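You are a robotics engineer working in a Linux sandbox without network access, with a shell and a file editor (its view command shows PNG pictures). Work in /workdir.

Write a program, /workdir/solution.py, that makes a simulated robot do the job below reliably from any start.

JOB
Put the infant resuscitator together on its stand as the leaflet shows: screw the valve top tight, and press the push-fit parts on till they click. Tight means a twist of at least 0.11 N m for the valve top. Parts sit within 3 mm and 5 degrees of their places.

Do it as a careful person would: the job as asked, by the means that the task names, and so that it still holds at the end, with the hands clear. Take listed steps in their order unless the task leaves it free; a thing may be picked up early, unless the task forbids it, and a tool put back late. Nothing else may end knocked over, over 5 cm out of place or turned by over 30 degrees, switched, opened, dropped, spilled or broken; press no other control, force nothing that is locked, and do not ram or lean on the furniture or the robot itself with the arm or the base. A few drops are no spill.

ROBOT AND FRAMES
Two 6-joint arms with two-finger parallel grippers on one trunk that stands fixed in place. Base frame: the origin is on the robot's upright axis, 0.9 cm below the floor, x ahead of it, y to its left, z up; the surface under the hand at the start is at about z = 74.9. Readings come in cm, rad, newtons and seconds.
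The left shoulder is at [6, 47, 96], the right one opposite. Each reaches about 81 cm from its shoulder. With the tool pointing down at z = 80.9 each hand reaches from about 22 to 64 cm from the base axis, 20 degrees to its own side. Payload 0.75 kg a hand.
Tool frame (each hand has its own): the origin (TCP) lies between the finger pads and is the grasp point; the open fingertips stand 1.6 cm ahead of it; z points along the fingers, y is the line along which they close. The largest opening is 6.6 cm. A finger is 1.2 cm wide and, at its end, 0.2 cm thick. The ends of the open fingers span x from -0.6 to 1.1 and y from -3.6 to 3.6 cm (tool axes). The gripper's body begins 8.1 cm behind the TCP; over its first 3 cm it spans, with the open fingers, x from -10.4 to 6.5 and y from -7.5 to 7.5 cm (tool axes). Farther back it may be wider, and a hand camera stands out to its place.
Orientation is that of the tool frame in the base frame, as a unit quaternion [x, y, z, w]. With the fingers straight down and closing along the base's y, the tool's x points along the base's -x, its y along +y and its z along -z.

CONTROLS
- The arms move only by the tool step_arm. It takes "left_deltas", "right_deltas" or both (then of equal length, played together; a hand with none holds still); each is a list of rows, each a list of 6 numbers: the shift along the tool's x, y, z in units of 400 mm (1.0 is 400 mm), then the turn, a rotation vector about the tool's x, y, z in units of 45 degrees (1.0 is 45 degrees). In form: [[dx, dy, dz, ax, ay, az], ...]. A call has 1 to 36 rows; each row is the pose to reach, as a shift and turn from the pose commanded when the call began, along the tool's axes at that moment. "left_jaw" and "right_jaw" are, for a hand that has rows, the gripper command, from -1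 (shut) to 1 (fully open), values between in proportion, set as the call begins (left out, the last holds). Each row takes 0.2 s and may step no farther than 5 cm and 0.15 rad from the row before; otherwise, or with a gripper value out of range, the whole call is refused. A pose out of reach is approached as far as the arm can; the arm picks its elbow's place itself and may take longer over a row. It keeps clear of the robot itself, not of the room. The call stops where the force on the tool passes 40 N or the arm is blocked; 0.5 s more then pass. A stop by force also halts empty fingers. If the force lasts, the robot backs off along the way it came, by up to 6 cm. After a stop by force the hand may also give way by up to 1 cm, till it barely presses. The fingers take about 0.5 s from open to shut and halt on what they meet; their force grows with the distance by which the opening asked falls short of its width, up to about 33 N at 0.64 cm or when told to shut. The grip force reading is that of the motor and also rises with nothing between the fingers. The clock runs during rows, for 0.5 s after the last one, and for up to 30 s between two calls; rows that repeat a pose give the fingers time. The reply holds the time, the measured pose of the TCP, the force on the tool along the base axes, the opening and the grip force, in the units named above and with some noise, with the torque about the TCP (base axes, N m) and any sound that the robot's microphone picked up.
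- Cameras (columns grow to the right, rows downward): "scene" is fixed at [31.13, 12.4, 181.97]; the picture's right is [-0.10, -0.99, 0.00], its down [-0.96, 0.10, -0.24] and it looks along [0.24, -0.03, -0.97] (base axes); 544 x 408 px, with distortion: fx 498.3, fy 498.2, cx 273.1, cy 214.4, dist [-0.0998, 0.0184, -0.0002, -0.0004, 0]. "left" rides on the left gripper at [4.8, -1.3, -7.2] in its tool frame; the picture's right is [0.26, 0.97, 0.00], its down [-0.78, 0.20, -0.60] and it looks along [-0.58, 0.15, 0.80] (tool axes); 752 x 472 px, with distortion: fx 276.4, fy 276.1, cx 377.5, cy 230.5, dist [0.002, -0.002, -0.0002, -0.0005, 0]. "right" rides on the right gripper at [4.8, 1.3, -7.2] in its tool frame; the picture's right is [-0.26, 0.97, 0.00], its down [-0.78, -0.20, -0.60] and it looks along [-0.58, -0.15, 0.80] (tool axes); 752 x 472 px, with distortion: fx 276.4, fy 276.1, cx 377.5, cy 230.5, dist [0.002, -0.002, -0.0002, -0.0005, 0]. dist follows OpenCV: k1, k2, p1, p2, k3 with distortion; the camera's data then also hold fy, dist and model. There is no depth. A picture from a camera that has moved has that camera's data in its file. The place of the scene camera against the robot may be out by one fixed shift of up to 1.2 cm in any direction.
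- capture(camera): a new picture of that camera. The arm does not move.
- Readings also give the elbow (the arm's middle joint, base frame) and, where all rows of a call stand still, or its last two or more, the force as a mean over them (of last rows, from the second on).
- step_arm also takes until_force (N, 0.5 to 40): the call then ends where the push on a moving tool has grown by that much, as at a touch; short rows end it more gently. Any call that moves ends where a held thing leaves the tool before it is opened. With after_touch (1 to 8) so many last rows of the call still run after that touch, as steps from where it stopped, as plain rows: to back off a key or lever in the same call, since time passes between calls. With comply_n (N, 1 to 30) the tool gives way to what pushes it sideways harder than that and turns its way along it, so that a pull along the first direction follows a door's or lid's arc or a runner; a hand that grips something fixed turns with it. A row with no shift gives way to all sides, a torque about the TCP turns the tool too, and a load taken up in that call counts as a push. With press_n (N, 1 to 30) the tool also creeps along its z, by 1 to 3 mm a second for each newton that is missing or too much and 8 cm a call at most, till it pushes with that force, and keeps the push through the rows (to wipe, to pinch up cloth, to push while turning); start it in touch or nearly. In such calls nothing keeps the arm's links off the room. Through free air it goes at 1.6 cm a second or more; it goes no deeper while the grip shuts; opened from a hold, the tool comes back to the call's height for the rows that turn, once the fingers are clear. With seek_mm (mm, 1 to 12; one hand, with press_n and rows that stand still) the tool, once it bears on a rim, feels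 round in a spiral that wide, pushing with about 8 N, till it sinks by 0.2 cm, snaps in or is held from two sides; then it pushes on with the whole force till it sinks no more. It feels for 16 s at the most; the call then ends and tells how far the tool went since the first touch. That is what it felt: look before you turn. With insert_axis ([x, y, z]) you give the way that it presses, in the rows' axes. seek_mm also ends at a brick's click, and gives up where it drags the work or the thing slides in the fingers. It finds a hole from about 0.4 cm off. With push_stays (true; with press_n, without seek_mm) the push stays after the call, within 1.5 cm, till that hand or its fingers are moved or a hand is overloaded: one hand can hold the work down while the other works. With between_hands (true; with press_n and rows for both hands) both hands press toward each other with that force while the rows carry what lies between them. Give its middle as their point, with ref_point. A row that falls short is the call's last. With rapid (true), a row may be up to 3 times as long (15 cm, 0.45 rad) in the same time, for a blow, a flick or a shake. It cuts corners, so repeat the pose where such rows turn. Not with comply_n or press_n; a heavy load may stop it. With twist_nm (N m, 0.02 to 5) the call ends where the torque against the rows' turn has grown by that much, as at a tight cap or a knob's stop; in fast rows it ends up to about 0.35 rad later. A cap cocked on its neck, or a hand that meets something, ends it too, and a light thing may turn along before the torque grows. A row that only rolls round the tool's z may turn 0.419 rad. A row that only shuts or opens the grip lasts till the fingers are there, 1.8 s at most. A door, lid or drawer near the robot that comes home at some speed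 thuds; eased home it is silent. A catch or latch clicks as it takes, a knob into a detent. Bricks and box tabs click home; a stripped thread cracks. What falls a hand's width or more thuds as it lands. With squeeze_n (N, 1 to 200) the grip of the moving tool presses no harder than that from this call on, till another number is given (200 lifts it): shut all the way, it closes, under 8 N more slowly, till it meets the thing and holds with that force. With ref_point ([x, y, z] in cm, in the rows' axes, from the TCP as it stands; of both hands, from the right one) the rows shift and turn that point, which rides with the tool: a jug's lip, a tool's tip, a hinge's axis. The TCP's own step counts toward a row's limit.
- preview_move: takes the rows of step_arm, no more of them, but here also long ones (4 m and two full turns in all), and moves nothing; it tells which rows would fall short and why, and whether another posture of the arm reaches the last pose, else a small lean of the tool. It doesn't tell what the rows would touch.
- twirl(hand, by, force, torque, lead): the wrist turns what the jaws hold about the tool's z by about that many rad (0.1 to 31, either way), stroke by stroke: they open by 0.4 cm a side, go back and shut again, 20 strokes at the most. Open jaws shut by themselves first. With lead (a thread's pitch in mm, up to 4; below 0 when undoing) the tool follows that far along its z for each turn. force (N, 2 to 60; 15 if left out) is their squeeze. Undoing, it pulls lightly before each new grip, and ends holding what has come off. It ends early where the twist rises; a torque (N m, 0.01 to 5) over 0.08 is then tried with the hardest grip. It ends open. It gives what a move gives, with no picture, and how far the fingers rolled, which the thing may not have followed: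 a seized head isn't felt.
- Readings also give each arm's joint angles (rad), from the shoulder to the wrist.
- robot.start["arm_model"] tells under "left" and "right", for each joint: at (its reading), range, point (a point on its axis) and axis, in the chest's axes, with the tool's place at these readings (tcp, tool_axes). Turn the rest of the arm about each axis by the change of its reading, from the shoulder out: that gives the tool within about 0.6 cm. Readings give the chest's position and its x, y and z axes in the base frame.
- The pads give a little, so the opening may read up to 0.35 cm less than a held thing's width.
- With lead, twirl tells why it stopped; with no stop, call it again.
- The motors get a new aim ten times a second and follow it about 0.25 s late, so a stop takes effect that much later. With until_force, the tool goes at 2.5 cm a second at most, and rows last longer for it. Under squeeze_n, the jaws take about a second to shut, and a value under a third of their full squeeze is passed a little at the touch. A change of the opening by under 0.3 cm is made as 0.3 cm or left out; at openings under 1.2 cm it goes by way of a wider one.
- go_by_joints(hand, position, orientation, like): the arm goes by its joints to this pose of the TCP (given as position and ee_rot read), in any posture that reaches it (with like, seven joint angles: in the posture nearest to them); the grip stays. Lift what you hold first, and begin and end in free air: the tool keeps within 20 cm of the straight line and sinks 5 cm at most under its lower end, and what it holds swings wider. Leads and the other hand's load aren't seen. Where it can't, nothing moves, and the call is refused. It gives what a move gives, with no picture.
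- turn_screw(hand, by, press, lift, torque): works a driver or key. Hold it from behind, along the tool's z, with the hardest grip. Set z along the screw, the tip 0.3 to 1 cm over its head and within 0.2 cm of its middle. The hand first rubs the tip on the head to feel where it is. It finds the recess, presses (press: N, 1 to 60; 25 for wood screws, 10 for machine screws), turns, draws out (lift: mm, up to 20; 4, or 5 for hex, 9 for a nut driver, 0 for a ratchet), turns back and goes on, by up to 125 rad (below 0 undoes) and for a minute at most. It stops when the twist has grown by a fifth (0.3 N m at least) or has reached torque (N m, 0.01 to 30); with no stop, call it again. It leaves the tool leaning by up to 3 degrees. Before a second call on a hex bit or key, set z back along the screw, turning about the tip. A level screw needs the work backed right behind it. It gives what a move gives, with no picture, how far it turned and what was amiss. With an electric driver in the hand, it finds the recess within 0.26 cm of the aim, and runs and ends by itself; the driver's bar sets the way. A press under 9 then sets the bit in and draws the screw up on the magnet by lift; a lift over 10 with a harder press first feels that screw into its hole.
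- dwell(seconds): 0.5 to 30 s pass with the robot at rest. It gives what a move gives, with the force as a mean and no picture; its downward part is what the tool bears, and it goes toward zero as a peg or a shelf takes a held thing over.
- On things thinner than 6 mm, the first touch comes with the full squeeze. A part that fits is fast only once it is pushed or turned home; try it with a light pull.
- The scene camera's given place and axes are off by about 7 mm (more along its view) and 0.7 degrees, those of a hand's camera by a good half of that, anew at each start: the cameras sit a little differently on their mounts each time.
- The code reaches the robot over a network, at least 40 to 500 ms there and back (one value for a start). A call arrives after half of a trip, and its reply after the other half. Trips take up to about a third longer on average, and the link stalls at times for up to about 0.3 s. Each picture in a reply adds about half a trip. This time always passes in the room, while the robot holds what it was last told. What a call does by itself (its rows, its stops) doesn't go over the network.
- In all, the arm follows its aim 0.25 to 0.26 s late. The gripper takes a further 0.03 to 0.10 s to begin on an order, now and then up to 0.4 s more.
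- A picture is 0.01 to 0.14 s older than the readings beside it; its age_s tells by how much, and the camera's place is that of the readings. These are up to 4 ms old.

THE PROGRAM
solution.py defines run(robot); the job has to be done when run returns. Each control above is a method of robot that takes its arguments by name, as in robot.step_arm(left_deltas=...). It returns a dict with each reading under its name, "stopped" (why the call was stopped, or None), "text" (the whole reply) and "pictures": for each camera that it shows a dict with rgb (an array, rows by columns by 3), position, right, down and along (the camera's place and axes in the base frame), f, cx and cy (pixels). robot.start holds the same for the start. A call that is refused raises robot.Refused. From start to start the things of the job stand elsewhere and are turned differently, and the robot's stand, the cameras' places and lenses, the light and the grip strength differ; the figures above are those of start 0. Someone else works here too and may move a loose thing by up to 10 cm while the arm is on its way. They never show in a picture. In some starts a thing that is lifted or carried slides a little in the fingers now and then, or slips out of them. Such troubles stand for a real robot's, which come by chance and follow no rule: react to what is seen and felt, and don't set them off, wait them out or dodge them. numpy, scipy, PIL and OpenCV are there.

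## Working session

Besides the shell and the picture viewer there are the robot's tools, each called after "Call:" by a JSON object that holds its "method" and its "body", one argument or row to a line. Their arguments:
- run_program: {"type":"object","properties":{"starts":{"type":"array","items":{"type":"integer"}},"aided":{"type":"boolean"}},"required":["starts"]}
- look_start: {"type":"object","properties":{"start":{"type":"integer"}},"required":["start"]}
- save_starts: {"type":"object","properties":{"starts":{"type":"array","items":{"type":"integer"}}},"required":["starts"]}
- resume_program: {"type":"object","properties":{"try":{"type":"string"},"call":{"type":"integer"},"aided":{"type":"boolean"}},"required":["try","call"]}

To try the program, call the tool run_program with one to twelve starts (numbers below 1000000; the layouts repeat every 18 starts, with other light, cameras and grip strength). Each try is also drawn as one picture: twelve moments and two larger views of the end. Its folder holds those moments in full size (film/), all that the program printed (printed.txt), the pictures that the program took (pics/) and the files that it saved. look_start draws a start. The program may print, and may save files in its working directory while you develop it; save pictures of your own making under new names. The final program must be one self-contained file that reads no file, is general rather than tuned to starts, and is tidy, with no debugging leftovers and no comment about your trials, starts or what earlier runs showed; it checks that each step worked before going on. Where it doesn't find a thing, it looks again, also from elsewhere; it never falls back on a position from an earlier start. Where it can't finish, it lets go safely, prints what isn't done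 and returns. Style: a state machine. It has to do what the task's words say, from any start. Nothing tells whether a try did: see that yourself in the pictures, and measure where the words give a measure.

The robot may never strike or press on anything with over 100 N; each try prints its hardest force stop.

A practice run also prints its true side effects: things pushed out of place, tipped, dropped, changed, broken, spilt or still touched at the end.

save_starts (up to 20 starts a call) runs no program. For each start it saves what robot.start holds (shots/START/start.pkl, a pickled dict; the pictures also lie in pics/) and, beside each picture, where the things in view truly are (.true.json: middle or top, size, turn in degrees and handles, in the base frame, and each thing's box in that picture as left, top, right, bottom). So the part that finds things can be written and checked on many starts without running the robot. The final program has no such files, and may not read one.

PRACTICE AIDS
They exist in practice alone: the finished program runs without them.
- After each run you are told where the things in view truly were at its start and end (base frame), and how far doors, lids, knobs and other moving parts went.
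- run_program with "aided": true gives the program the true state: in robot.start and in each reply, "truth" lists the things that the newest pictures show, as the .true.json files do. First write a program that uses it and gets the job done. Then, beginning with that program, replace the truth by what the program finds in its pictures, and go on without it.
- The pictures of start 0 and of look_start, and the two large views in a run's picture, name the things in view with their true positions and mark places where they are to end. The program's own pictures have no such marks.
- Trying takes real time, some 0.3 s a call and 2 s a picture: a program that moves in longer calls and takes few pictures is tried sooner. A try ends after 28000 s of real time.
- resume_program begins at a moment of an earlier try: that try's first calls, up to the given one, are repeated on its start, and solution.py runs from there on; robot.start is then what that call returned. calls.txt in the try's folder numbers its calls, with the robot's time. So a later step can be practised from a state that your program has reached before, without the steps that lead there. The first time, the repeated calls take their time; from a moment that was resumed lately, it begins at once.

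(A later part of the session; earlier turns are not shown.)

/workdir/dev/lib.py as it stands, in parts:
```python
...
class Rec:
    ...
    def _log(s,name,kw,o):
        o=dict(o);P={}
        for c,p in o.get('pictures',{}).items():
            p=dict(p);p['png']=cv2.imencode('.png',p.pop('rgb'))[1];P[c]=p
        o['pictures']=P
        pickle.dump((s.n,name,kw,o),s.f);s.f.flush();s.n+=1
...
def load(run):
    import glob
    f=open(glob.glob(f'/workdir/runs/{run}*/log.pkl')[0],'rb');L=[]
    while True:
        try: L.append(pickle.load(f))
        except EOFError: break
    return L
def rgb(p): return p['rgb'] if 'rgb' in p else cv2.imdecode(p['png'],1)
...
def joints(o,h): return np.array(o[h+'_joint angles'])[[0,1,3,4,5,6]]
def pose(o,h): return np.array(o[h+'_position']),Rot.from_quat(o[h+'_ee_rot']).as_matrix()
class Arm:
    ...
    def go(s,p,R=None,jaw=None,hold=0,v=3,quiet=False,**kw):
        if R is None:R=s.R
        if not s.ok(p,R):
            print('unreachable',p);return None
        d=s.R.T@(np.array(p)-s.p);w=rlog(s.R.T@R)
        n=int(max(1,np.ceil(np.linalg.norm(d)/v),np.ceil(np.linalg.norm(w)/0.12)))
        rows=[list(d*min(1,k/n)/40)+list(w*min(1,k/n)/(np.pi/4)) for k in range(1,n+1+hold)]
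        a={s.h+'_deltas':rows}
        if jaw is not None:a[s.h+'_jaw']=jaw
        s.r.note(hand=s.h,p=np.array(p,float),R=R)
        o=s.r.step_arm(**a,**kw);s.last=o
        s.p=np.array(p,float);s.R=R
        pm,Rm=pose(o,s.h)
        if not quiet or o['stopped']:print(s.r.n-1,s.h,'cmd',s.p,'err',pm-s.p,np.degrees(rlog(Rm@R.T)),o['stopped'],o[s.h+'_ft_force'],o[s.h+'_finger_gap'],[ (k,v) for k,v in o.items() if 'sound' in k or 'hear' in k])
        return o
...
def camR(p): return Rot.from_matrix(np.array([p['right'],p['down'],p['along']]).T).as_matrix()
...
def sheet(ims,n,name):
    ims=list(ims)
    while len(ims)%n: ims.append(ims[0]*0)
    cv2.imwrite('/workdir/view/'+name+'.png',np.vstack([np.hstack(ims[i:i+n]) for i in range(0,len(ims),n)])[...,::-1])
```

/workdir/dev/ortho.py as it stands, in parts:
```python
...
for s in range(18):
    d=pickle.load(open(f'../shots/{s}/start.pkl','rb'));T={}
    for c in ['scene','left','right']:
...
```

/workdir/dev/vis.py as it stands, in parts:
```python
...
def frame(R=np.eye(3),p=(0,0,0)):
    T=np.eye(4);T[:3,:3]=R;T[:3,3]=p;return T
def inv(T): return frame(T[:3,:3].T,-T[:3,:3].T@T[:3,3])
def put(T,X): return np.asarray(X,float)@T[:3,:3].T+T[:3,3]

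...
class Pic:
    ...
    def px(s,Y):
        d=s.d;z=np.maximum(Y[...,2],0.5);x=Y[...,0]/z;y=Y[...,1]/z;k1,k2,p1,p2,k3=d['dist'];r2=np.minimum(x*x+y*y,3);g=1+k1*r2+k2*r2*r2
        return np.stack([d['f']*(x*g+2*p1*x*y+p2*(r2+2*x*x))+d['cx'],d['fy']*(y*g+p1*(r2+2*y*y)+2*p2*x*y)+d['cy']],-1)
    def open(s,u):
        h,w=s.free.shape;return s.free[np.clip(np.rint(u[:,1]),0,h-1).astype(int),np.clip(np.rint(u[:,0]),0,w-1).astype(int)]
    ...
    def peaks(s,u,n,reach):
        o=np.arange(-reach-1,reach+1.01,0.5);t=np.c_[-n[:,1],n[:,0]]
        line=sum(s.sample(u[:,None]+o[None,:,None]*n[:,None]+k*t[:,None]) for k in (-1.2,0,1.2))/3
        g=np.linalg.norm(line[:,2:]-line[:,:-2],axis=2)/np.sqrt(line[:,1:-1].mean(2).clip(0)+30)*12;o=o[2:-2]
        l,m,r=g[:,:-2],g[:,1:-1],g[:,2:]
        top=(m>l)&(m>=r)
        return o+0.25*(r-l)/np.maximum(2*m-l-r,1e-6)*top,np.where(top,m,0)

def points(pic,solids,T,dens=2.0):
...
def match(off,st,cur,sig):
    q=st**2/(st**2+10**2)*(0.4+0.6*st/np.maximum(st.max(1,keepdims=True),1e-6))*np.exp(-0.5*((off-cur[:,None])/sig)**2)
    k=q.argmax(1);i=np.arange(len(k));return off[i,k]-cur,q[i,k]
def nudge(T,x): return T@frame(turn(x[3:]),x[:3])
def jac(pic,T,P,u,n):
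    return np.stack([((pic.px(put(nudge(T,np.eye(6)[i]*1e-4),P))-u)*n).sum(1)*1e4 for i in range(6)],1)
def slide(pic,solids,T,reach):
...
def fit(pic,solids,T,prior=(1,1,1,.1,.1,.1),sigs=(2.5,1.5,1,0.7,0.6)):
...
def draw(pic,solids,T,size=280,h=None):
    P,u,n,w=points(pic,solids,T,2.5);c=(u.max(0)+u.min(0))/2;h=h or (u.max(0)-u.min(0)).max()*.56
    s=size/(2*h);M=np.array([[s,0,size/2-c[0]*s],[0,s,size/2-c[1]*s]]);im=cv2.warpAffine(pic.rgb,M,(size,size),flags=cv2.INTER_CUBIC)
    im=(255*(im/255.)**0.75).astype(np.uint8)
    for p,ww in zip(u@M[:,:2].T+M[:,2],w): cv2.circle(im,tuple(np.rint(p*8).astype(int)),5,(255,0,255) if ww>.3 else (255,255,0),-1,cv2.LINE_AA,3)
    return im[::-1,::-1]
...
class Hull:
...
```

View /workdir/view/a.png

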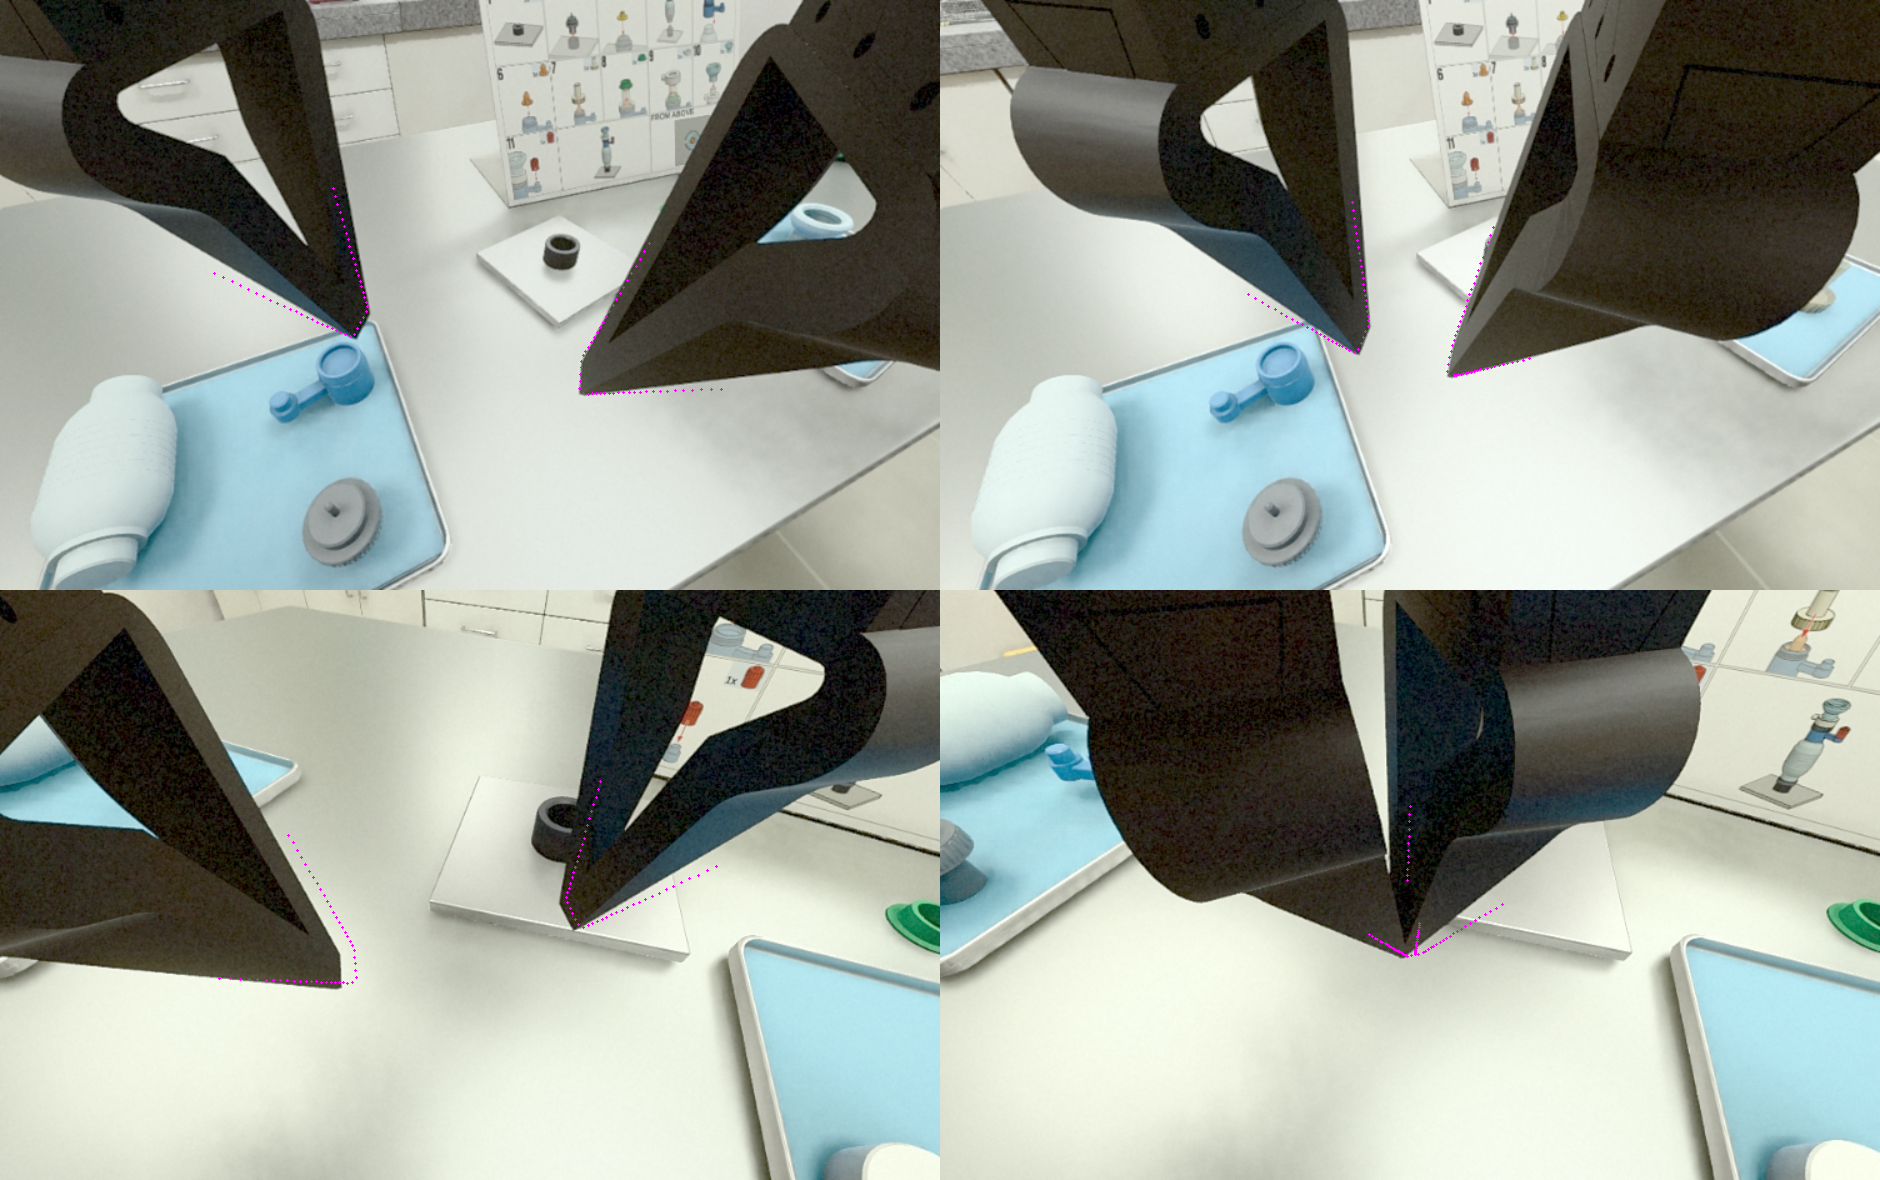

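```bash
cd /workdir/dev && cat > fing3.py <<'E'
from lib import *
from vis import *
from scipy.optimize import least_squares
from scipy.ndimage import distance_transform_edt, map_coordinates
def mk(g,xa,xb,i0,t0,XA,XB,i1,t1):
    v=np.array([(xa,i0,1.6),(xb,i0,1.6),(xa,t0,1.6),(xb,t0,1.6),(XA,i1,-2.5),(XB,i1,-2.5),(XA,t1,-2.5),(XB,t1,-2.5)])+[0,g/2,0]
    return [Hull(v),Hull(v*[1,-1,1])]
par=dict(xa=-.45,xb=.6,i0=0.,t0=.2,XA=-1.3,XB=1.6,i1=.35,t1=1.2)
L=load('006');V={};part=0
for n,name,kw,o in L:
    if name=='note' and 'part' in kw: part=kw['part']
    if name=='step_arm':last=o
    if name=='capture' and part=='fingers':
        h,p=list(o['pictures'].items())[0];pm,Rm=pose(last,h);X=inv(frame(camR(p),p['position']))@frame(Rm,pm)
        V.setdefault(h,dict(X0=X,x=np.zeros(6),v=[]))['v'].append((Pic(p,rgb(p)),last[h+'_finger_gap']))
for s in range(17):
    o=pickle.load(open(f'../shots/{s}/start.pkl','rb'))
    for h in('left','right'):
        p=o['pictures'][h];pm,Rm=pose(o,h);X=inv(frame(camR(p),p['position']))@frame(Rm,pm);V[h+str(s)]=dict(X0=X,x=np.zeros(6),v=[(Pic(p,rgb(p)),6.6)])
keys=list(par)
def init(v):
    pic,g=v['v'][0];P,u,n,w=points(pic,mk(g,**par),v['X0'],6)
    im=cv2.GaussianBlur(np.log(pic.img.mean(2)+20),(0,0),1.5)
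    D=np.stack(np.meshgrid(*[np.arange(-1.2,1.21,.08)]*3),-1).reshape(-1,3)
    U=pic.px(put(v['X0'],P+D[:,None]))
    f=lambda U:cv2.remap(im,U.astype(np.float32),None,cv2.INTER_LINEAR)
    S=np.sqrt(np.abs(f(U+2*n)-f(U-2*n))).mean(1);v['x'][:3]=D[S.argmax()]
for v in V.values():init(v)
for it,sig in enumerate((6,5,4,3,3,2,2,1.5,1.2,1,1,.8,.8)):
    A=np.eye(len(keys))*30;b=np.zeros(len(keys));qs=[];keep=[]
    for h,v in V.items():
        if it==5:v['x']*=0;init(v)
        W0=np.diag(1/np.array([.4]*3+[.007]*3)**2)*4;Ad=np.eye(6);c=inv(v['X0'])[:3,3];Ad[:3,3:]=np.cross(np.eye(3),c).T;W0=Ad.T@W0@Ad
        H=W0.copy();gx=-W0@v['x'];B=np.zeros((6,len(keys)));X=nudge(v['X0'],v['x'])
        for pic,g in v['v']:
            if g<1:continue
            P,u,n,w=points(pic,mk(g,**par),X,4);off,st=pic.peaks(u,n,np.ceil(2*sig+1));r,q=match(off,st,np.zeros(len(u)),sig);J=jac(pic,X,P,u,n);G=[];qs.append((w*q).sum()/w.sum());w=w*q
            for k in keys:
                P2,u2,n2,_=points(pic,mk(g,**{**par,k:par[k]+.002}),X,4);d,j=cKDTree(P2).query(P);G.append(((u2[j]-u)*n).sum(1)/.002);w[np.abs(G[-1])>90]=0
            G=np.array(G).T;H+=(J.T*w)@J;gx+=(J.T*w)@r;B+=(J.T*w)@G;A+=(G.T*w)@G;b+=(G.T*w)@r
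        Hi=np.linalg.inv(H);A-=B.T@Hi@B;b-=B.T@Hi@gx;keep.append((v,Hi,B,gx))
    x=np.linalg.solve(A,b)
    for k,d in zip(keys,x):par[k]+=d
    for v,Hi,B,gx in keep:v['x']+=Hi@(gx-B@x)
print({k:round(v,3) for k,v in par.items()},np.array(qs))
E=np.array([np.r_[inv(nudge(v['X0'],v['x']))[:3,3]-inv(v['X0'])[:3,3],np.degrees(v['x'][3:])] for v in V.values()]);print(E[:8],E[::2].mean(0),E[1::2].mean(0),E.std(0),np.abs(E).max(0))
pickle.dump((par,{h:nudge(v['X0'],v['x']) for h,v in V.items()}),open('fing.pkl','wb'))
ims=[]
for h,k in (('left',0),('left',3),('right',0),('right',4),('left3',0),('right9',0)):
    pic,g=V[h]['v'][k];ims.append(draw(pic,mk(g,**par),nudge(V[h]['X0'],V[h]['x']),600))
sheet(ims,3,'a')
E
python fing3.py
```

```text
{'xa': np.float64(-0.224), 'xb': np.float64(0.746), 'i0': np.float64(0.002), 't0': np.float64(0.165), 'XA': np.float64(-1.683), 'XB': np.float64(1.562), 'i1': np.float64(0.398), 't1': np.float64(1.979)} [0.99 0.98 0.98 0.97 0.97 0.98 0.92 0.93 0.99 0.98 0.96 0.92 0.95 0.97 0.98 0.96 0.92 0.98 0.96 0.98 0.98 0.99 0.97 0.98 0.98 0.97 0.97 0.98 0.98 0.97 0.96 0.95 0.94 0.94 0.96 0.97 0.97 0.97 0.95
 0.95 0.97 0.97 0.93 0.97 0.96 0.95]
[[ 0.19  0.06 -0.19 -0.08  0.01 -0.01]
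 [ 0.03 -0.33  0.17  0.08  0.14 -0.37]
 [-0.11 -0.16 -0.47  0.16  0.43 -0.04]
 [-0.12  0.37 -0.35  0.25  0.4  -0.19]
 [-0.1   0.22 -0.17 -0.01  0.15  0.1 ]
 [ 0.33  0.54 -0.46 -0.18 -0.15  0.52]
 [ 0.39  0.14  0.29  0.08  0.2   0.03]
 [ 0.1  -0.03  0.19  0.09 -0.03 -0.02]] [-0.02  0.11 -0.04  0.04 -0.01  0.14] [ 0.02 -0.01 -0.01  0.07  0.01 -0.09] [0.32 0.25 0.45 0.16 0.17 0.24] [0.56 0.72 1.   0.35 0.43 0.55]
```

View /workdir/view/a.png

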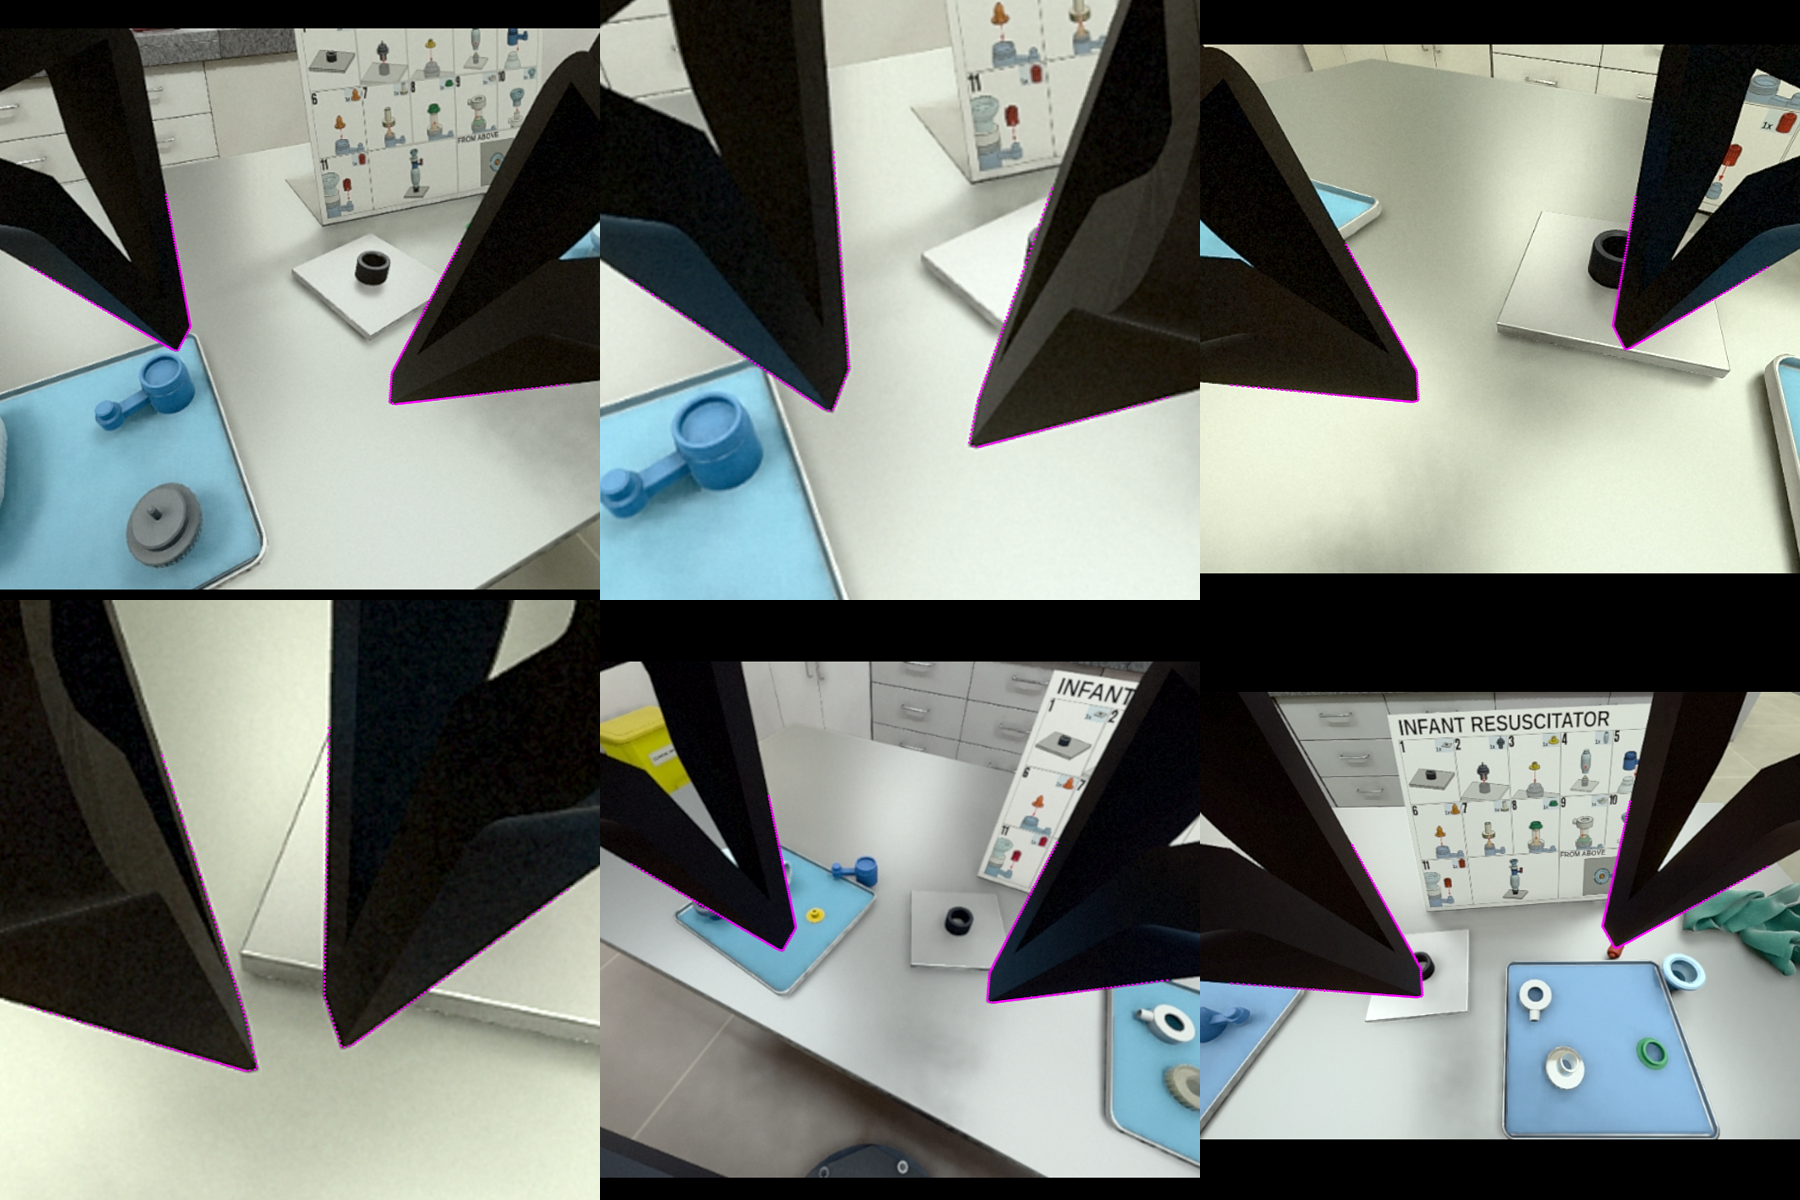

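```bash
cd /workdir/dev
cat > fing4.py <<'E'
from lib import *
from vis import *
par,XX=pickle.load(open('fing.pkl','rb'))
def sec(*rows): return np.array([(x,y,z) for z,x0,x1,y0,y1 in rows for x in(x0,x1) for y in (y0,y1)])
F=[sec((1.6,-.224,.746,0,.165),(-2.5,-1.683,1.562,.398,1.979)),sec((-2.5,-1.683,1.562,.398,1.979),(-3.6,-2.1,1.8,.5,2.9),(-4.8,-2.5,2,.6,3.2),(-6.5,-2.6,2,.8,2.6)),sec((-6.5,-2.6,2,.8,2.6),(-9,-2.6,2.2,.8,3.))]
B=[sec((-9,-2.7,2.7,-7.5,7.5),(-12.5,-2.7,2.7,-7.5,7.5)),sec((-10,-10.4,-5.5,-2.6,2.6),(-15,-12,-3,-2.6,2.6)),sec((-7.2,4.5,6.5,.4,2.3),(-9.5,4.5,6.5,.4,2.3)),sec((-12.5,-3,3,-3,3),(-22,-3,3,-3,3))]
L=load('006');V={'left':[],'right':[]};part=0;O=[]
for n,name,kw,o in L:
    if name=='note' and 'part' in kw: part=kw['part']
    if name=='step_arm':last=o
    if name=='capture':
        h,p=list(o['pictures'].items())[0];pm,Rm=pose(last,h)
        if part=='fingers':V[h].append((Pic(p,rgb(p)),last[h+'_finger_gap'],XX[h]))
        if part=='other':p2,R2=pose(last,'right');O.append((Pic(p,rgb(p)),last['right_finger_gap'],XX[h]@inv(frame(Rm,pm))@frame(R2,p2)))
ims=[]
for k,(pic,g,X) in enumerate([V['left'][0],V['left'][3],V['right'][0],V['right'][6],O[0],O[4],O[6],O[8]]):
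    im=cv2.resize((255*(pic.rgb/255.)**.5).astype(np.uint8),None,fx=1,fy=1);hs=[(f+[0,g/2,0])*[1,s,1] for f in F for s in(1,-1)]
    if k>3:
        so=[Hull(h) for h in hs[:2]];X,_=slide(pic,so,X,40);X=fit(pic,so,X,prior=(1,1,1,.03,.03,.03),sigs=(4,3,2,1))[0];hs+=B
    for h in hs:
        Y=put(X,h);u=Y[:,:2]/np.maximum(Y[:,2:],.3)*pic.f+[pic.d['cx'],pic.d['cy']];cv2.polylines(im,[cv2.convexHull(np.rint(u).astype(np.int32))],True,(255,0,255),1)
    ims.append(im[::-1,::-1])
sheet(ims,2,'a')
E
python fing4.py
```

```text
(no output)
```

View /workdir/view/a.png

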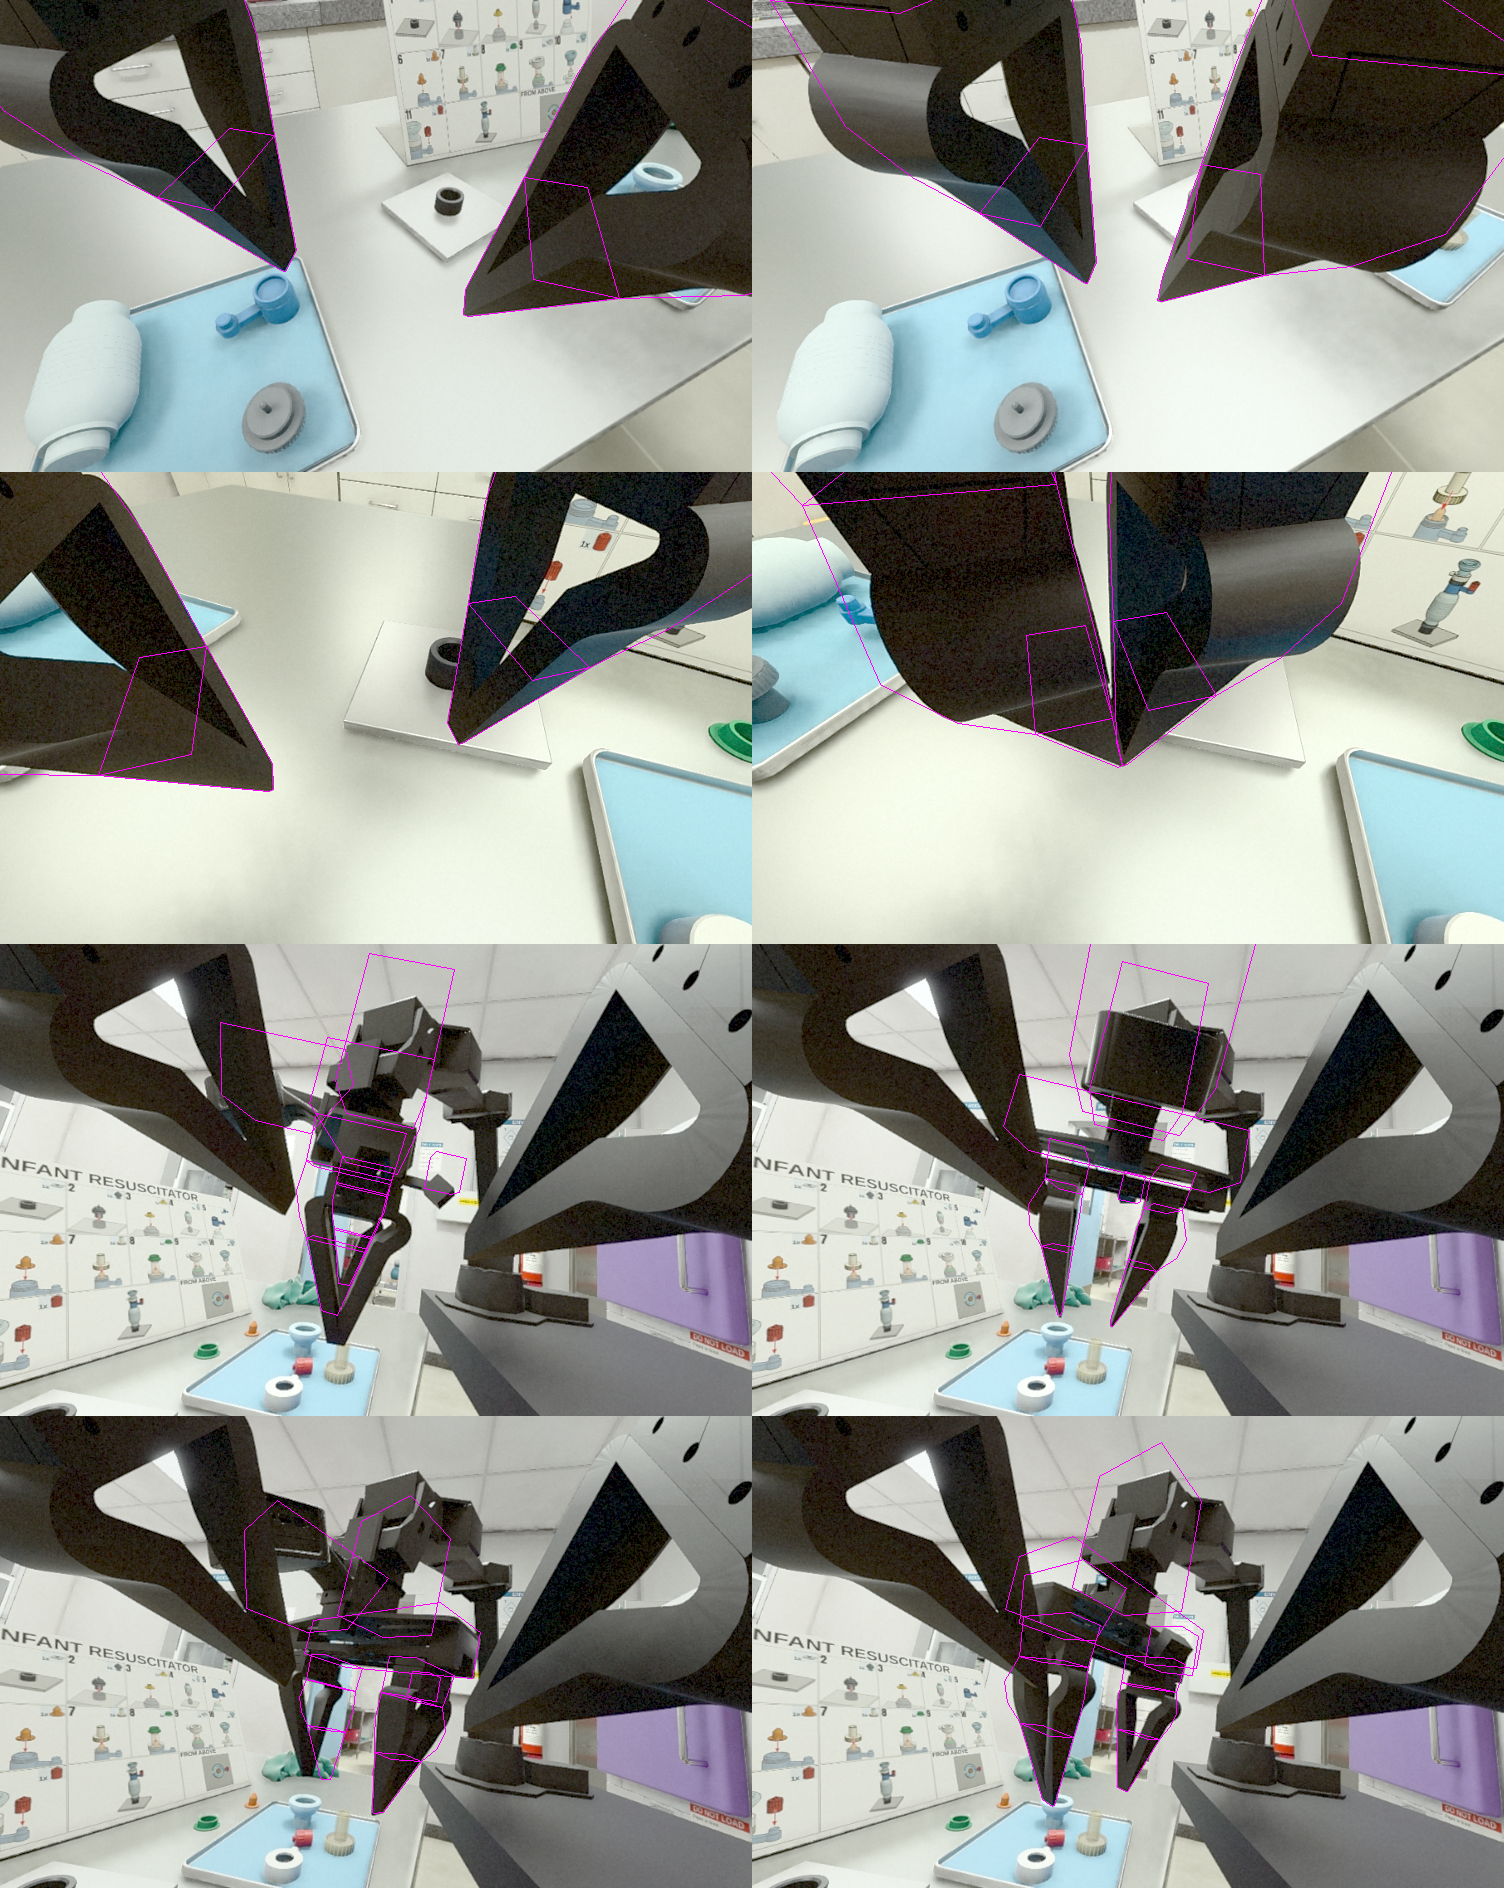

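```bash
mkdir -p /workdir/src && cd /workdir/src && cat > a_geometry.py <<'E'
"""Puts the infant resuscitator together on its stand.

Lengths are in cm, angles in rad.  A pose is a 4 x 4 matrix; a small change of a pose is six numbers,
a shift and then a rotation vector.  The state machine is the class Job at the end of the file.
"""
import itertools
from dataclasses import dataclass

import cv2
import numpy as np
from scipy.spatial import ConvexHull, cKDTree
from scipy.spatial.transform import Rotation


# ---------------------------------------------------------------------------------------------
# Geometry
# ---------------------------------------------------------------------------------------------

X, Y, Z = 0, 1, 2
UP = np.array([0.0, 0.0, 1.0])
norm = np.linalg.norm


def unit(v):
    v = np.asarray(v, float)
    return v / np.maximum(norm(v, axis=-1, keepdims=True), 1e-12)


def shift(x=0.0, y=0.0, z=0.0):
    """Pure shifts; arrays give arrays of poses."""
    by = np.stack(np.broadcast_arrays(x, y, z), -1)
    pose = np.tile(np.eye(4), by.shape[:-1] + (1, 1))
    pose[..., :3, 3] = by
    return pose


def spin(axis, angle):
    """Pure turns about one of the axes; an array gives an array of poses."""
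    i, j = (axis + 1) % 3, (axis + 2) % 3
    pose = np.zeros(np.shape(angle) + (4, 4))
    pose[..., axis, axis] = pose[..., 3, 3] = 1
    pose[..., i, i] = pose[..., j, j] = np.cos(angle)
    pose[..., j, i] = np.sin(angle)
    pose[..., i, j] = -pose[..., j, i]
    return pose


def inv(pose):
    back = np.eye(4)
    back[:3, :3] = pose[:3, :3].T
    back[:3, 3] = -pose[:3, 3] @ pose[:3, :3]
    return back


def put(pose, points):
    """Points given in a pose's frame, in the frame that the pose is given in."""
    return np.asarray(points, float) @ pose[:3, :3].T + pose[:3, 3]


def change(six):
    pose = np.eye(4)
    pose[:3, :3] = cv2.Rodrigues(np.array(six[3:], float))[0]
    pose[:3, 3] = six[:3]
    return pose


def between(a, b):
    """The change, in a's axes, that leads from pose a to pose b."""
    step = inv(a) @ b
    return np.r_[step[:3, 3], Rotation.from_matrix(step[:3, :3]).as_rotvec()]


def adjoint(pose):
    """Carries a small change from a pose's frame into the frame that the pose is given in."""
    x, y, z = pose[:3, 3]
    out = np.zeros((6, 6))
    out[:3, :3] = out[3:, 3:] = pose[:3, :3]
    out[:3, 3:] = np.array([[0, -z, y], [z, 0, -x], [-y, x, 0]]) @ pose[:3, :3]
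    return out


def wrap(angle):
    return (angle + np.pi) % (2 * np.pi) - np.pi


def lean(pose):
    """The angle between a pose's z and the z of its frame."""
    return np.arccos(np.clip(pose[..., 2, 2], -1, 1))


def heading(pose):
    """How far a pose is turned about the z of its frame, going by its y."""
    return np.arctan2(-pose[..., 0, 1], pose[..., 1, 1])


def grid(*axes):
    """All combinations of the given values, as one flat array for each argument."""
    return [a.ravel() for a in np.meshgrid(*axes, indexing="ij")]


def strew(a, b, step, most=80):
    """Evenly spaced points on the line from a to b."""
    count = int(np.clip(round(norm(b - a) / step), 1, most))
    return a + np.outer((np.arange(count) + 0.5) / count, b - a)


class Lathe:
    """A solid of revolution; its profile (radius, height) runs counter-clockwise round the material."""

    def __init__(self, profile, place=np.eye(4)):
        self.a = np.array(profile, float)
        self.b = np.roll(self.a, -1, 0)
        self.normals = unit(self.b - self.a)[:, ::-1] * [1, -1]
        self.place, self.back = place, inv(place)
        middle = (self.a[:, 1].min() + self.a[:, 1].max()) / 2
        self.centre, self.size = put(place, [0, 0, middle]), norm(self.a - [0, middle], axis=1).max()

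    def edges(self, eye, step):
        """Points on the edges that face the eye, their directions, and which are on the silhouette."""
        x, y, height = put(self.back, eye)
        away, bearing = max(np.hypot(x, y), 1e-6), np.arctan2(y, x)
        found = []
        for a, b, before, after in zip(self.a, self.b, np.roll(self.normals, 1, 0), self.normals):
            r, z = a
            if r > 0:
                count = int(np.clip(2 * np.pi * r / step, 8, 120))
                t = bearing + (np.arange(count) + 0.5) * 2 * np.pi / count
                out = away * np.cos(t - bearing) - r
                first, second = (n[0] * out + n[1] * (height - z) > 0 for n in (before, after))
                rim = (first != second) & (before[0] * after[1] > before[1] * after[0])
                keep = rim | (first & second & (before @ after < 0.85))
                c, s = np.cos(t[keep]), np.sin(t[keep])
                found.append(np.stack([r * c, r * s, z + 0 * c, -s, c, 0 * c, rim[keep]], 1))
            if abs(after[0]) > 1e-3 and r + b[0] > 0 and norm(b - a) > step / 2:
                grazing = (r - after[1] * (height - z) / after[0]) / away
                if abs(grazing) < 1:
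                    line = strew(a, b, step)
                    for t in bearing + np.arccos(grazing) * np.array([1, -1]):
                        plane = np.array([[np.cos(t), np.sin(t), 0], [0, 0, 1]])
                        found.append(np.hstack([line @ plane, np.tile([*unit(b - a) @ plane, 1], (len(line), 1))]))
        found = np.vstack(found)
        return put(self.place, found[:, :3]), found[:, 3:6] @ self.place[:3, :3].T, found[:, 6] > 0

    def hides(self, points, eye):
        p = put(self.back, points)
        d = unit(put(self.back, eye) - p)
        dd, pd, pp = ((u[:, :2] * v[:, :2]).sum(1, keepdims=True) for u, v in ((d, d), (p, d), (p, p)))
        pz, dz = p[:, 2:], d[:, 2:]
        flat = np.abs(self.normals[:, 0]) < 1e-3
        with np.errstate(all="ignore"):
            a, b = self.a[flat], self.b[flat]
            t = (a[:, 1] - pz) / dz
            r = np.sqrt(dd * t * t + 2 * pd * t + pp)
            hit = ((t > 0.03) & ((r - a[:, 0]) * (r - b[:, 0]) < 0)).any(1)
            a, b = self.a[~flat], self.b[~flat]
            slope = (b[:, 0] - a[:, 0]) / (b[:, 1] - a[:, 1])
            r0, r1 = a[:, 0] + slope * (pz - a[:, 1]), slope * dz
            qa, qb, qc = dd - r1 * r1, pd - r0 * r1, pp - r0 * r0
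            root = np.sqrt(qb * qb - qa * qc)
            for t in ((root - qb) / qa, (-root - qb) / qa):
                z = pz + t * dz
                hit |= ((t > 0.03) & ((z - a[:, 1]) * (z - b[:, 1]) < 0)).any(1)
        return hit

    def skin(self, step):
        """Points all over the surface."""
        rings = []
        for r, z in np.vstack([self.a] + [strew(a, b, step) for a, b in zip(self.a, self.b)]):
            t = np.linspace(0, 2 * np.pi, int(2 * np.pi * r / step) + 1, endpoint=False)
            rings.append(np.stack([r * np.cos(t), r * np.sin(t), z + 0 * t], 1))
        return put(self.place, np.vstack(rings))


class Hull:
    """The convex solid round the given corners; it hides whatever comes within margin of it."""

    def __init__(self, corners, margin=0.0):
        self.corners = np.array(corners, float)
        hull = ConvexHull(self.corners)
        self.planes, self.faces, self.margin = hull.equations, hull.simplices, margin
        self.joins = [(i, j, *np.delete(hull.simplices[i], k))
                      for i, near in enumerate(hull.neighbors) for k, j in enumerate(near)
                      if j > i and self.planes[i, :3] @ self.planes[j, :3] < 0.9999]
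        self.centre = self.corners.mean(0)
        self.size = norm(self.corners - self.centre, axis=1).max() + margin

    def edges(self, eye, step):
        front = self.planes @ np.r_[eye, 1] > 0
        found = [np.zeros((0, 7))]
        for i, j, a, b in self.joins:
            if front[i] or front[j]:
                a, b = self.corners[a], self.corners[b]
                line = strew(a, b, step, 40)
                found.append(np.hstack([line, np.tile([*unit(b - a), front[i] != front[j]], (len(line), 1))]))
        found = np.vstack(found)
        return found[:, :3], found[:, 3:6], found[:, 6] > 0

    def hides(self, points, eye):
        rate = (eye - points) @ self.planes[:, :3].T
        t = (self.margin - points @ self.planes[:, :3].T - self.planes[:, 3]) / (rate + 1e-12)
        enters, leaves = np.where(rate < 0, t, 0).max(1).clip(0), np.where(rate > 0, t, 1).min(1).clip(None, 1)
        return (leaves - enters) * norm(eye - points, axis=1) > 0.03

    def skin(self, step):
        points = [self.corners]
        for a, b, c in self.corners[self.faces]:
            u, v = grid(*(np.linspace(0, 1, int(norm(end - a) / step) + 2) for end in (b, c)))
            points.append((a + np.outer(u, b - a) + np.outer(v, c - a))[u + v < 1.001])
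        return np.vstack(points)


def block(x, y, z, margin=0.0):
    return Hull(list(itertools.product(x, y, z)), margin)


def visible(points, eye, solids):
    """Which of the points the eye sees past the solids, all in one frame."""
    clear = np.ones(len(points), bool)
    rays = unit(points - eye)
    for solid in solids:
        offset = solid.centre - eye
        along = (rays @ offset).clip(0)
        near = clear & (offset @ offset - along ** 2 < solid.size ** 2)
        if near.any():
            clear[near] = ~solid.hides(points[near], eye)
    return clear
E
cd /workdir && python - <<'E'
import sys;sys.path.insert(0,'dev')
from lib import *
L=load('006')
seen=set()
for n,name,kw,o in L:
    if name in('step_arm','go_by_joints'):
        k=tuple(sorted(set(o)-{'pictures','truth'}))+(str(o['stopped'])[:20],)
        if k not in seen:
            seen.add(k);print(n,name,{a:b for a,b in kw.items() if 'deltas' not in a},o['stopped'],'|',[l for l in o['text'].split('\n') if not l.startswith(('left_','chest','time','right_pos','right_ee','right_el','right_jo'))])
print(L[0][3]['text'][-1500:])
import json
for s in range(18):
    T={t['name']:t for t in json.load(open(f'shots/{s}/pics/000_scene.true.json'))['things']}
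    c=T['resuscitator stand']['centre'];print(s,c,T['resuscitator stand']['yaw'],'DL %.0f DR %.0f'%(np.hypot(c[0]-6,c[1]-47),np.hypot(c[0]-6,c[1]+47)),[(T[k]['centre'][:2],T[k]['yaw']) for k in T if 'tray' in k],[round(np.hypot(t['centre'][0]-6,abs(t['centre'][1])-47)) for k,t in T.items() if 'tray' not in k and 'stand' not in k])
E
```

```text
1 step_arm {} None | ['right_ft_force: [0.5, 1.1, 0.8]', 'right_torque: [0.06, 0.05, 0.01]', 'right_finger_gap: 6.6', 'right_grasp_force: 0.1', "left joints allow a turn about the tool's z of: [2.967, -2.967]"]
2 step_arm {'left_jaw': 1} None | ['right_ft_force: [0.8, -0.7, 0.5]', 'right_mean force: [0.49, 0.38, 0.25]', 'right_torque: [0.08, 0.08, 0.04]', 'right_finger_gap: 6.6', 'right_grasp_force: 0.0', "left joints allow a turn about the tool's z of: [2.967, -2.967]"]
19 step_arm {} None | ['right_ft_force: [-8.8, -9.4, -0.6]', 'right_torque: [-0.27, 0.16, 0.01]', 'right_finger_gap: 6.6', 'right_grasp_force: 0.1', "right joints allow a turn about the tool's z of: [2.967, -2.967]"]
21 step_arm {'right_jaw': 1} None | ['right_ft_force: [-12.0, -13.6, 1.0]', 'right_mean force: [-12.33, -13.45, 0.29]', 'right_torque: [0.18, -0.31, 0.07]', 'right_finger_gap: 6.6', 'right_grasp_force: 0.0', "right joints allow a turn about the tool's z of: [2.618, -3.491]"]
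69 step_arm {} stopped in row 23 (right hand): the arm was blocked; the commanded pose is now the measured one | ['right_ft_force: [-0.4, -0.5, 1.6]', 'right_torque: [0.4, 0.11, 0.02]', 'right_finger_gap: 3.5', 'right_grasp_force: 31.0', "right joints allow a turn about the tool's z of: [3.491, -2.443]", 'stops so far: 1', 'stopped in row 23 (right hand): the arm was blocked; the commanded pose is now the measured one']
71 step_arm {'right_jaw': 1} None | ['right_ft_force: [-1.6, -1.2, 0.1]', 'right_mean force: [-1.02, -0.86, 1.03]', 'right_torque: [0.04, -0.2, -0.01]', 'right_finger_gap: 6.6', 'right_grasp_force: 0.0', "right joints allow a turn about the tool's z of: [3.491, -2.443]", 'stops so far: 1']
73 step_arm {'right_jaw': -1} None | ['right_ft_force: [-11.7, -9.5, 0.9]', 'right_torque: [0.18, -0.23, 0.0]', 'right_finger_gap: 0.0', 'right_grasp_force: 25.3', "right joints allow a turn about the tool's z of: [2.793, -3.142]", 'stops so far: 1']
74 step_arm {'until_force': 15} stopped in row 20 (right hand): the force on the tool changed by as much as was asked; the commanded pose now lies on the row's line, as far along as the tool got | ['right_ft_force: [-2.6, -2.4, -1.5]', 'right_torque: [0.22, -0.33, 0.03]', 'right_finger_gap: 0.0', 'right_grasp_force: 25.7', "right joints allow a turn about the tool's z of: [2.793, -3.142]", 'stops so far: 1', "stopped in row 20 (right hand): the force on the tool changed by as much as was asked; the commanded pose now lies on the row's line, as far along as the tool got"]
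78 go_by_joints {'hand': 'right', 'position': [np.float64(40.0), np.float64(-10.0), np.float64(82.3)], 'orientation': [np.float64(-0.3826834323650898), np.float64(0.9238795325112867), np.float64(0.0), np.float64(0.0)]} None | ['right_ft_force: [9.7, 12.5, -6.3]', 'right_torque: [0.15, -0.27, -0.04]', 'right_finger_gap: 0.0', 'right_grasp_force: 25.1', 'stops so far: 1']
88 step_arm {} stopped in row 1 (right hand): the force on the tool passed its limit at 47 N (the readings are from after the stop); the commanded pose is now the measured one | ['right_ft_force: [-3.4, -4.7, 0.2]', 'right_torque: [0.2, -0.28, 0.05]', 'right_finger_gap: 0.0', 'right_grasp_force: 0.1', "right joints allow a turn about the tool's z of: [2.967, -2.967]", 'stops so far: 2, the hardest at 47 N', 'stopped in row 1 (right hand): the force on the tool passed its limit at 47 N (the readings are from after the stop); the commanded pose is now the measured one']
time_s: 0.0
left_position: [34.75, 5.77, 102.02]
left_ee_rot: [0.003, 1.0, 0.008, -0.005]
left_ft_force: [0.0, -1.1, 0.4]
left_torque: [0.03, 0.07, 0.01]
left_finger_gap: 6.6
left_grasp_force: 0.1
left_joint angles: [0.962, 0.555, 0.0, 0.895, 0.0, 1.71, 0.956]
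left_elbow: [17.9, 29.89, 118.4]
right_position: [34.92, -22.84, 107.41]
right_ee_rot: [-0.002, 1.0, -0.004, -0.007]
right_ft_force: [-0.1, -0.4, 0.6]
right_torque: [0.01, 0.01, -0.02]
right_finger_gap: 6.6
right_grasp_force: 0.1
right_joint angles: [0.695, 0.07, 0.0, 1.438, 0.002, 1.649, 0.691]
right_elbow: [12.21, -41.79, 125.49]
chest position: [-0.0, -0.0, 95.99]
chest axes: [[1.0, 0.0003, 0.0], [-0.0003, 1.0, 0.0], [0.0, 0.0, 1.0]]
0 [56.5, 13.4, 76.7] 157.0 DL 61 DR 79 [([43.1, 41.3], -80.0), ([53.3, -24.2], -90.0)] [35, 55, 48, 45, 32, 42, 46, 58, 54, 56]
1 [40.6, -13.4, 75.9] -179.0 DL 70 DR 48 [([41.9, -44.3], -101.0), ([50.1, 11.3], -85.0)] [53, 37, 32, 27, 58, 54, 33, 43, 42, 34, 66]
2 [53.7, -9.6, 76.8] 77.0 DL 74 DR 61 [([41.3, -42.4], -99.0), ([53.0, 19.5], -106.0)] [50, 47, 35, 38, 60, 65, 33, 39, 23, 34, 61]
3 [52.8, -0.7, 74.8] 103.0 DL 67 DR 66 [([40.5, -33.2], -99.0), ([48.7, 27.4], -108.0)] [40, 50, 48, 32, 48, 60, 36, 43, 32, 54]
4 [52.1, 1.8, 75.4] -72.0 DL 65 DR 67 [([47.8, 31.3], -67.0)] [57, 44, 60, 60, 36, 50, 46, 57, 45, 63]
5 [50.6, -10.1, 74.8] 47.0 DL 72 DR 58 [([41.8, -33.5], -103.0), ([46.6, 19.1], -80.0)] [59, 46, 47, 26, 50, 59, 40, 42, 38, 47]
6 [58.3, -12.0, 76.6] -53.0 DL 79 DR 63 [([41.8, -35.3], -109.0), ([62.2, 24.3], -101.0)] [54, 52, 53, 31, 68, 66, 34, 40, 39, 45]
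7 [50.8, 3.3, 75.0] -25.0 DL 63 DR 67 [([43.5, 28.6], -79.0), ([54.6, -26.9], -76.0)] [39, 31, 56, 46, 35, 49, 47, 57, 39, 65]
8 [50.4, 1.2, 76.8] 68.0 DL 64 DR 66 [([49.8, -30.9], -82.0), ([48.3, 30.6], -98.0)] [32, 62, 48, 38, 42, 51, 41, 52, 50, 46]
9 [47.0, -4.0, 75.3] -5.0 DL 65 DR 59 [([33.2, -26.9], -100.0), ([42.6, 28.9], -114.0)] [32, 44, 39, 27, 66, 45, 35, 42, 33, 41, 65]
10 [42.9, 1.9, 76.5] 24.0 DL 58 DR 61 [([38.9, -27.6], -81.0), ([45.9, 28.7], -103.0)] [39, 40, 59, 31, 50, 30, 31, 42, 41, 53]
11 [49.6, 2.5, 76.1] -154.0 DL 62 DR 66 [([52.7, -32.3], -86.0)] [56, 45, 59, 45, 52, 64, 42, 53, 56, 45]
12 [41.7, 14.4, 74.9] 20.0 DL 48 DR 71 [([40.7, 38.4], -85.0), ([55.0, -18.0], -79.0)] [52, 32, 57, 58, 51, 24, 51, 67, 62, 47]
13 [57.3, -2.1, 75.0] -50.0 DL 71 DR 68 [([51.0, -33.7], -95.0)] [46, 65, 57, 48, 54, 53, 42, 56, 49, 50, 75]
14 [51.3, 8.3, 76.5] -147.0 DL 60 DR 71 [([45.7, -23.6], -85.0), ([42.6, 38.0], -97.0)] [36, 32, 53, 32, 44, 32, 41, 56, 39, 54]
15 [41.9, -2.7, 76.1] 179.0 DL 61 DR 57 [([50.8, -29.3], -86.0)] [63, 43, 33, 38, 51, 56, 46, 54, 55, 46]
16 [50.6, -3.5, 75.6] -121.0 DL 67 DR 62 [([50.2, -34.0], -84.0), ([44.3, 26.6], -100.0)] [59, 38, 40, 43, 45, 47, 41, 51, 53, 55]
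17 [57.4, -11.7, 75.0] -92.0 DL 78 DR 62 [([39.8, -31.8], -97.0), ([54.6, 24.0], -103.0)] [49, 44, 47, 51, 55, 59, 32, 41, 37, 38]
```

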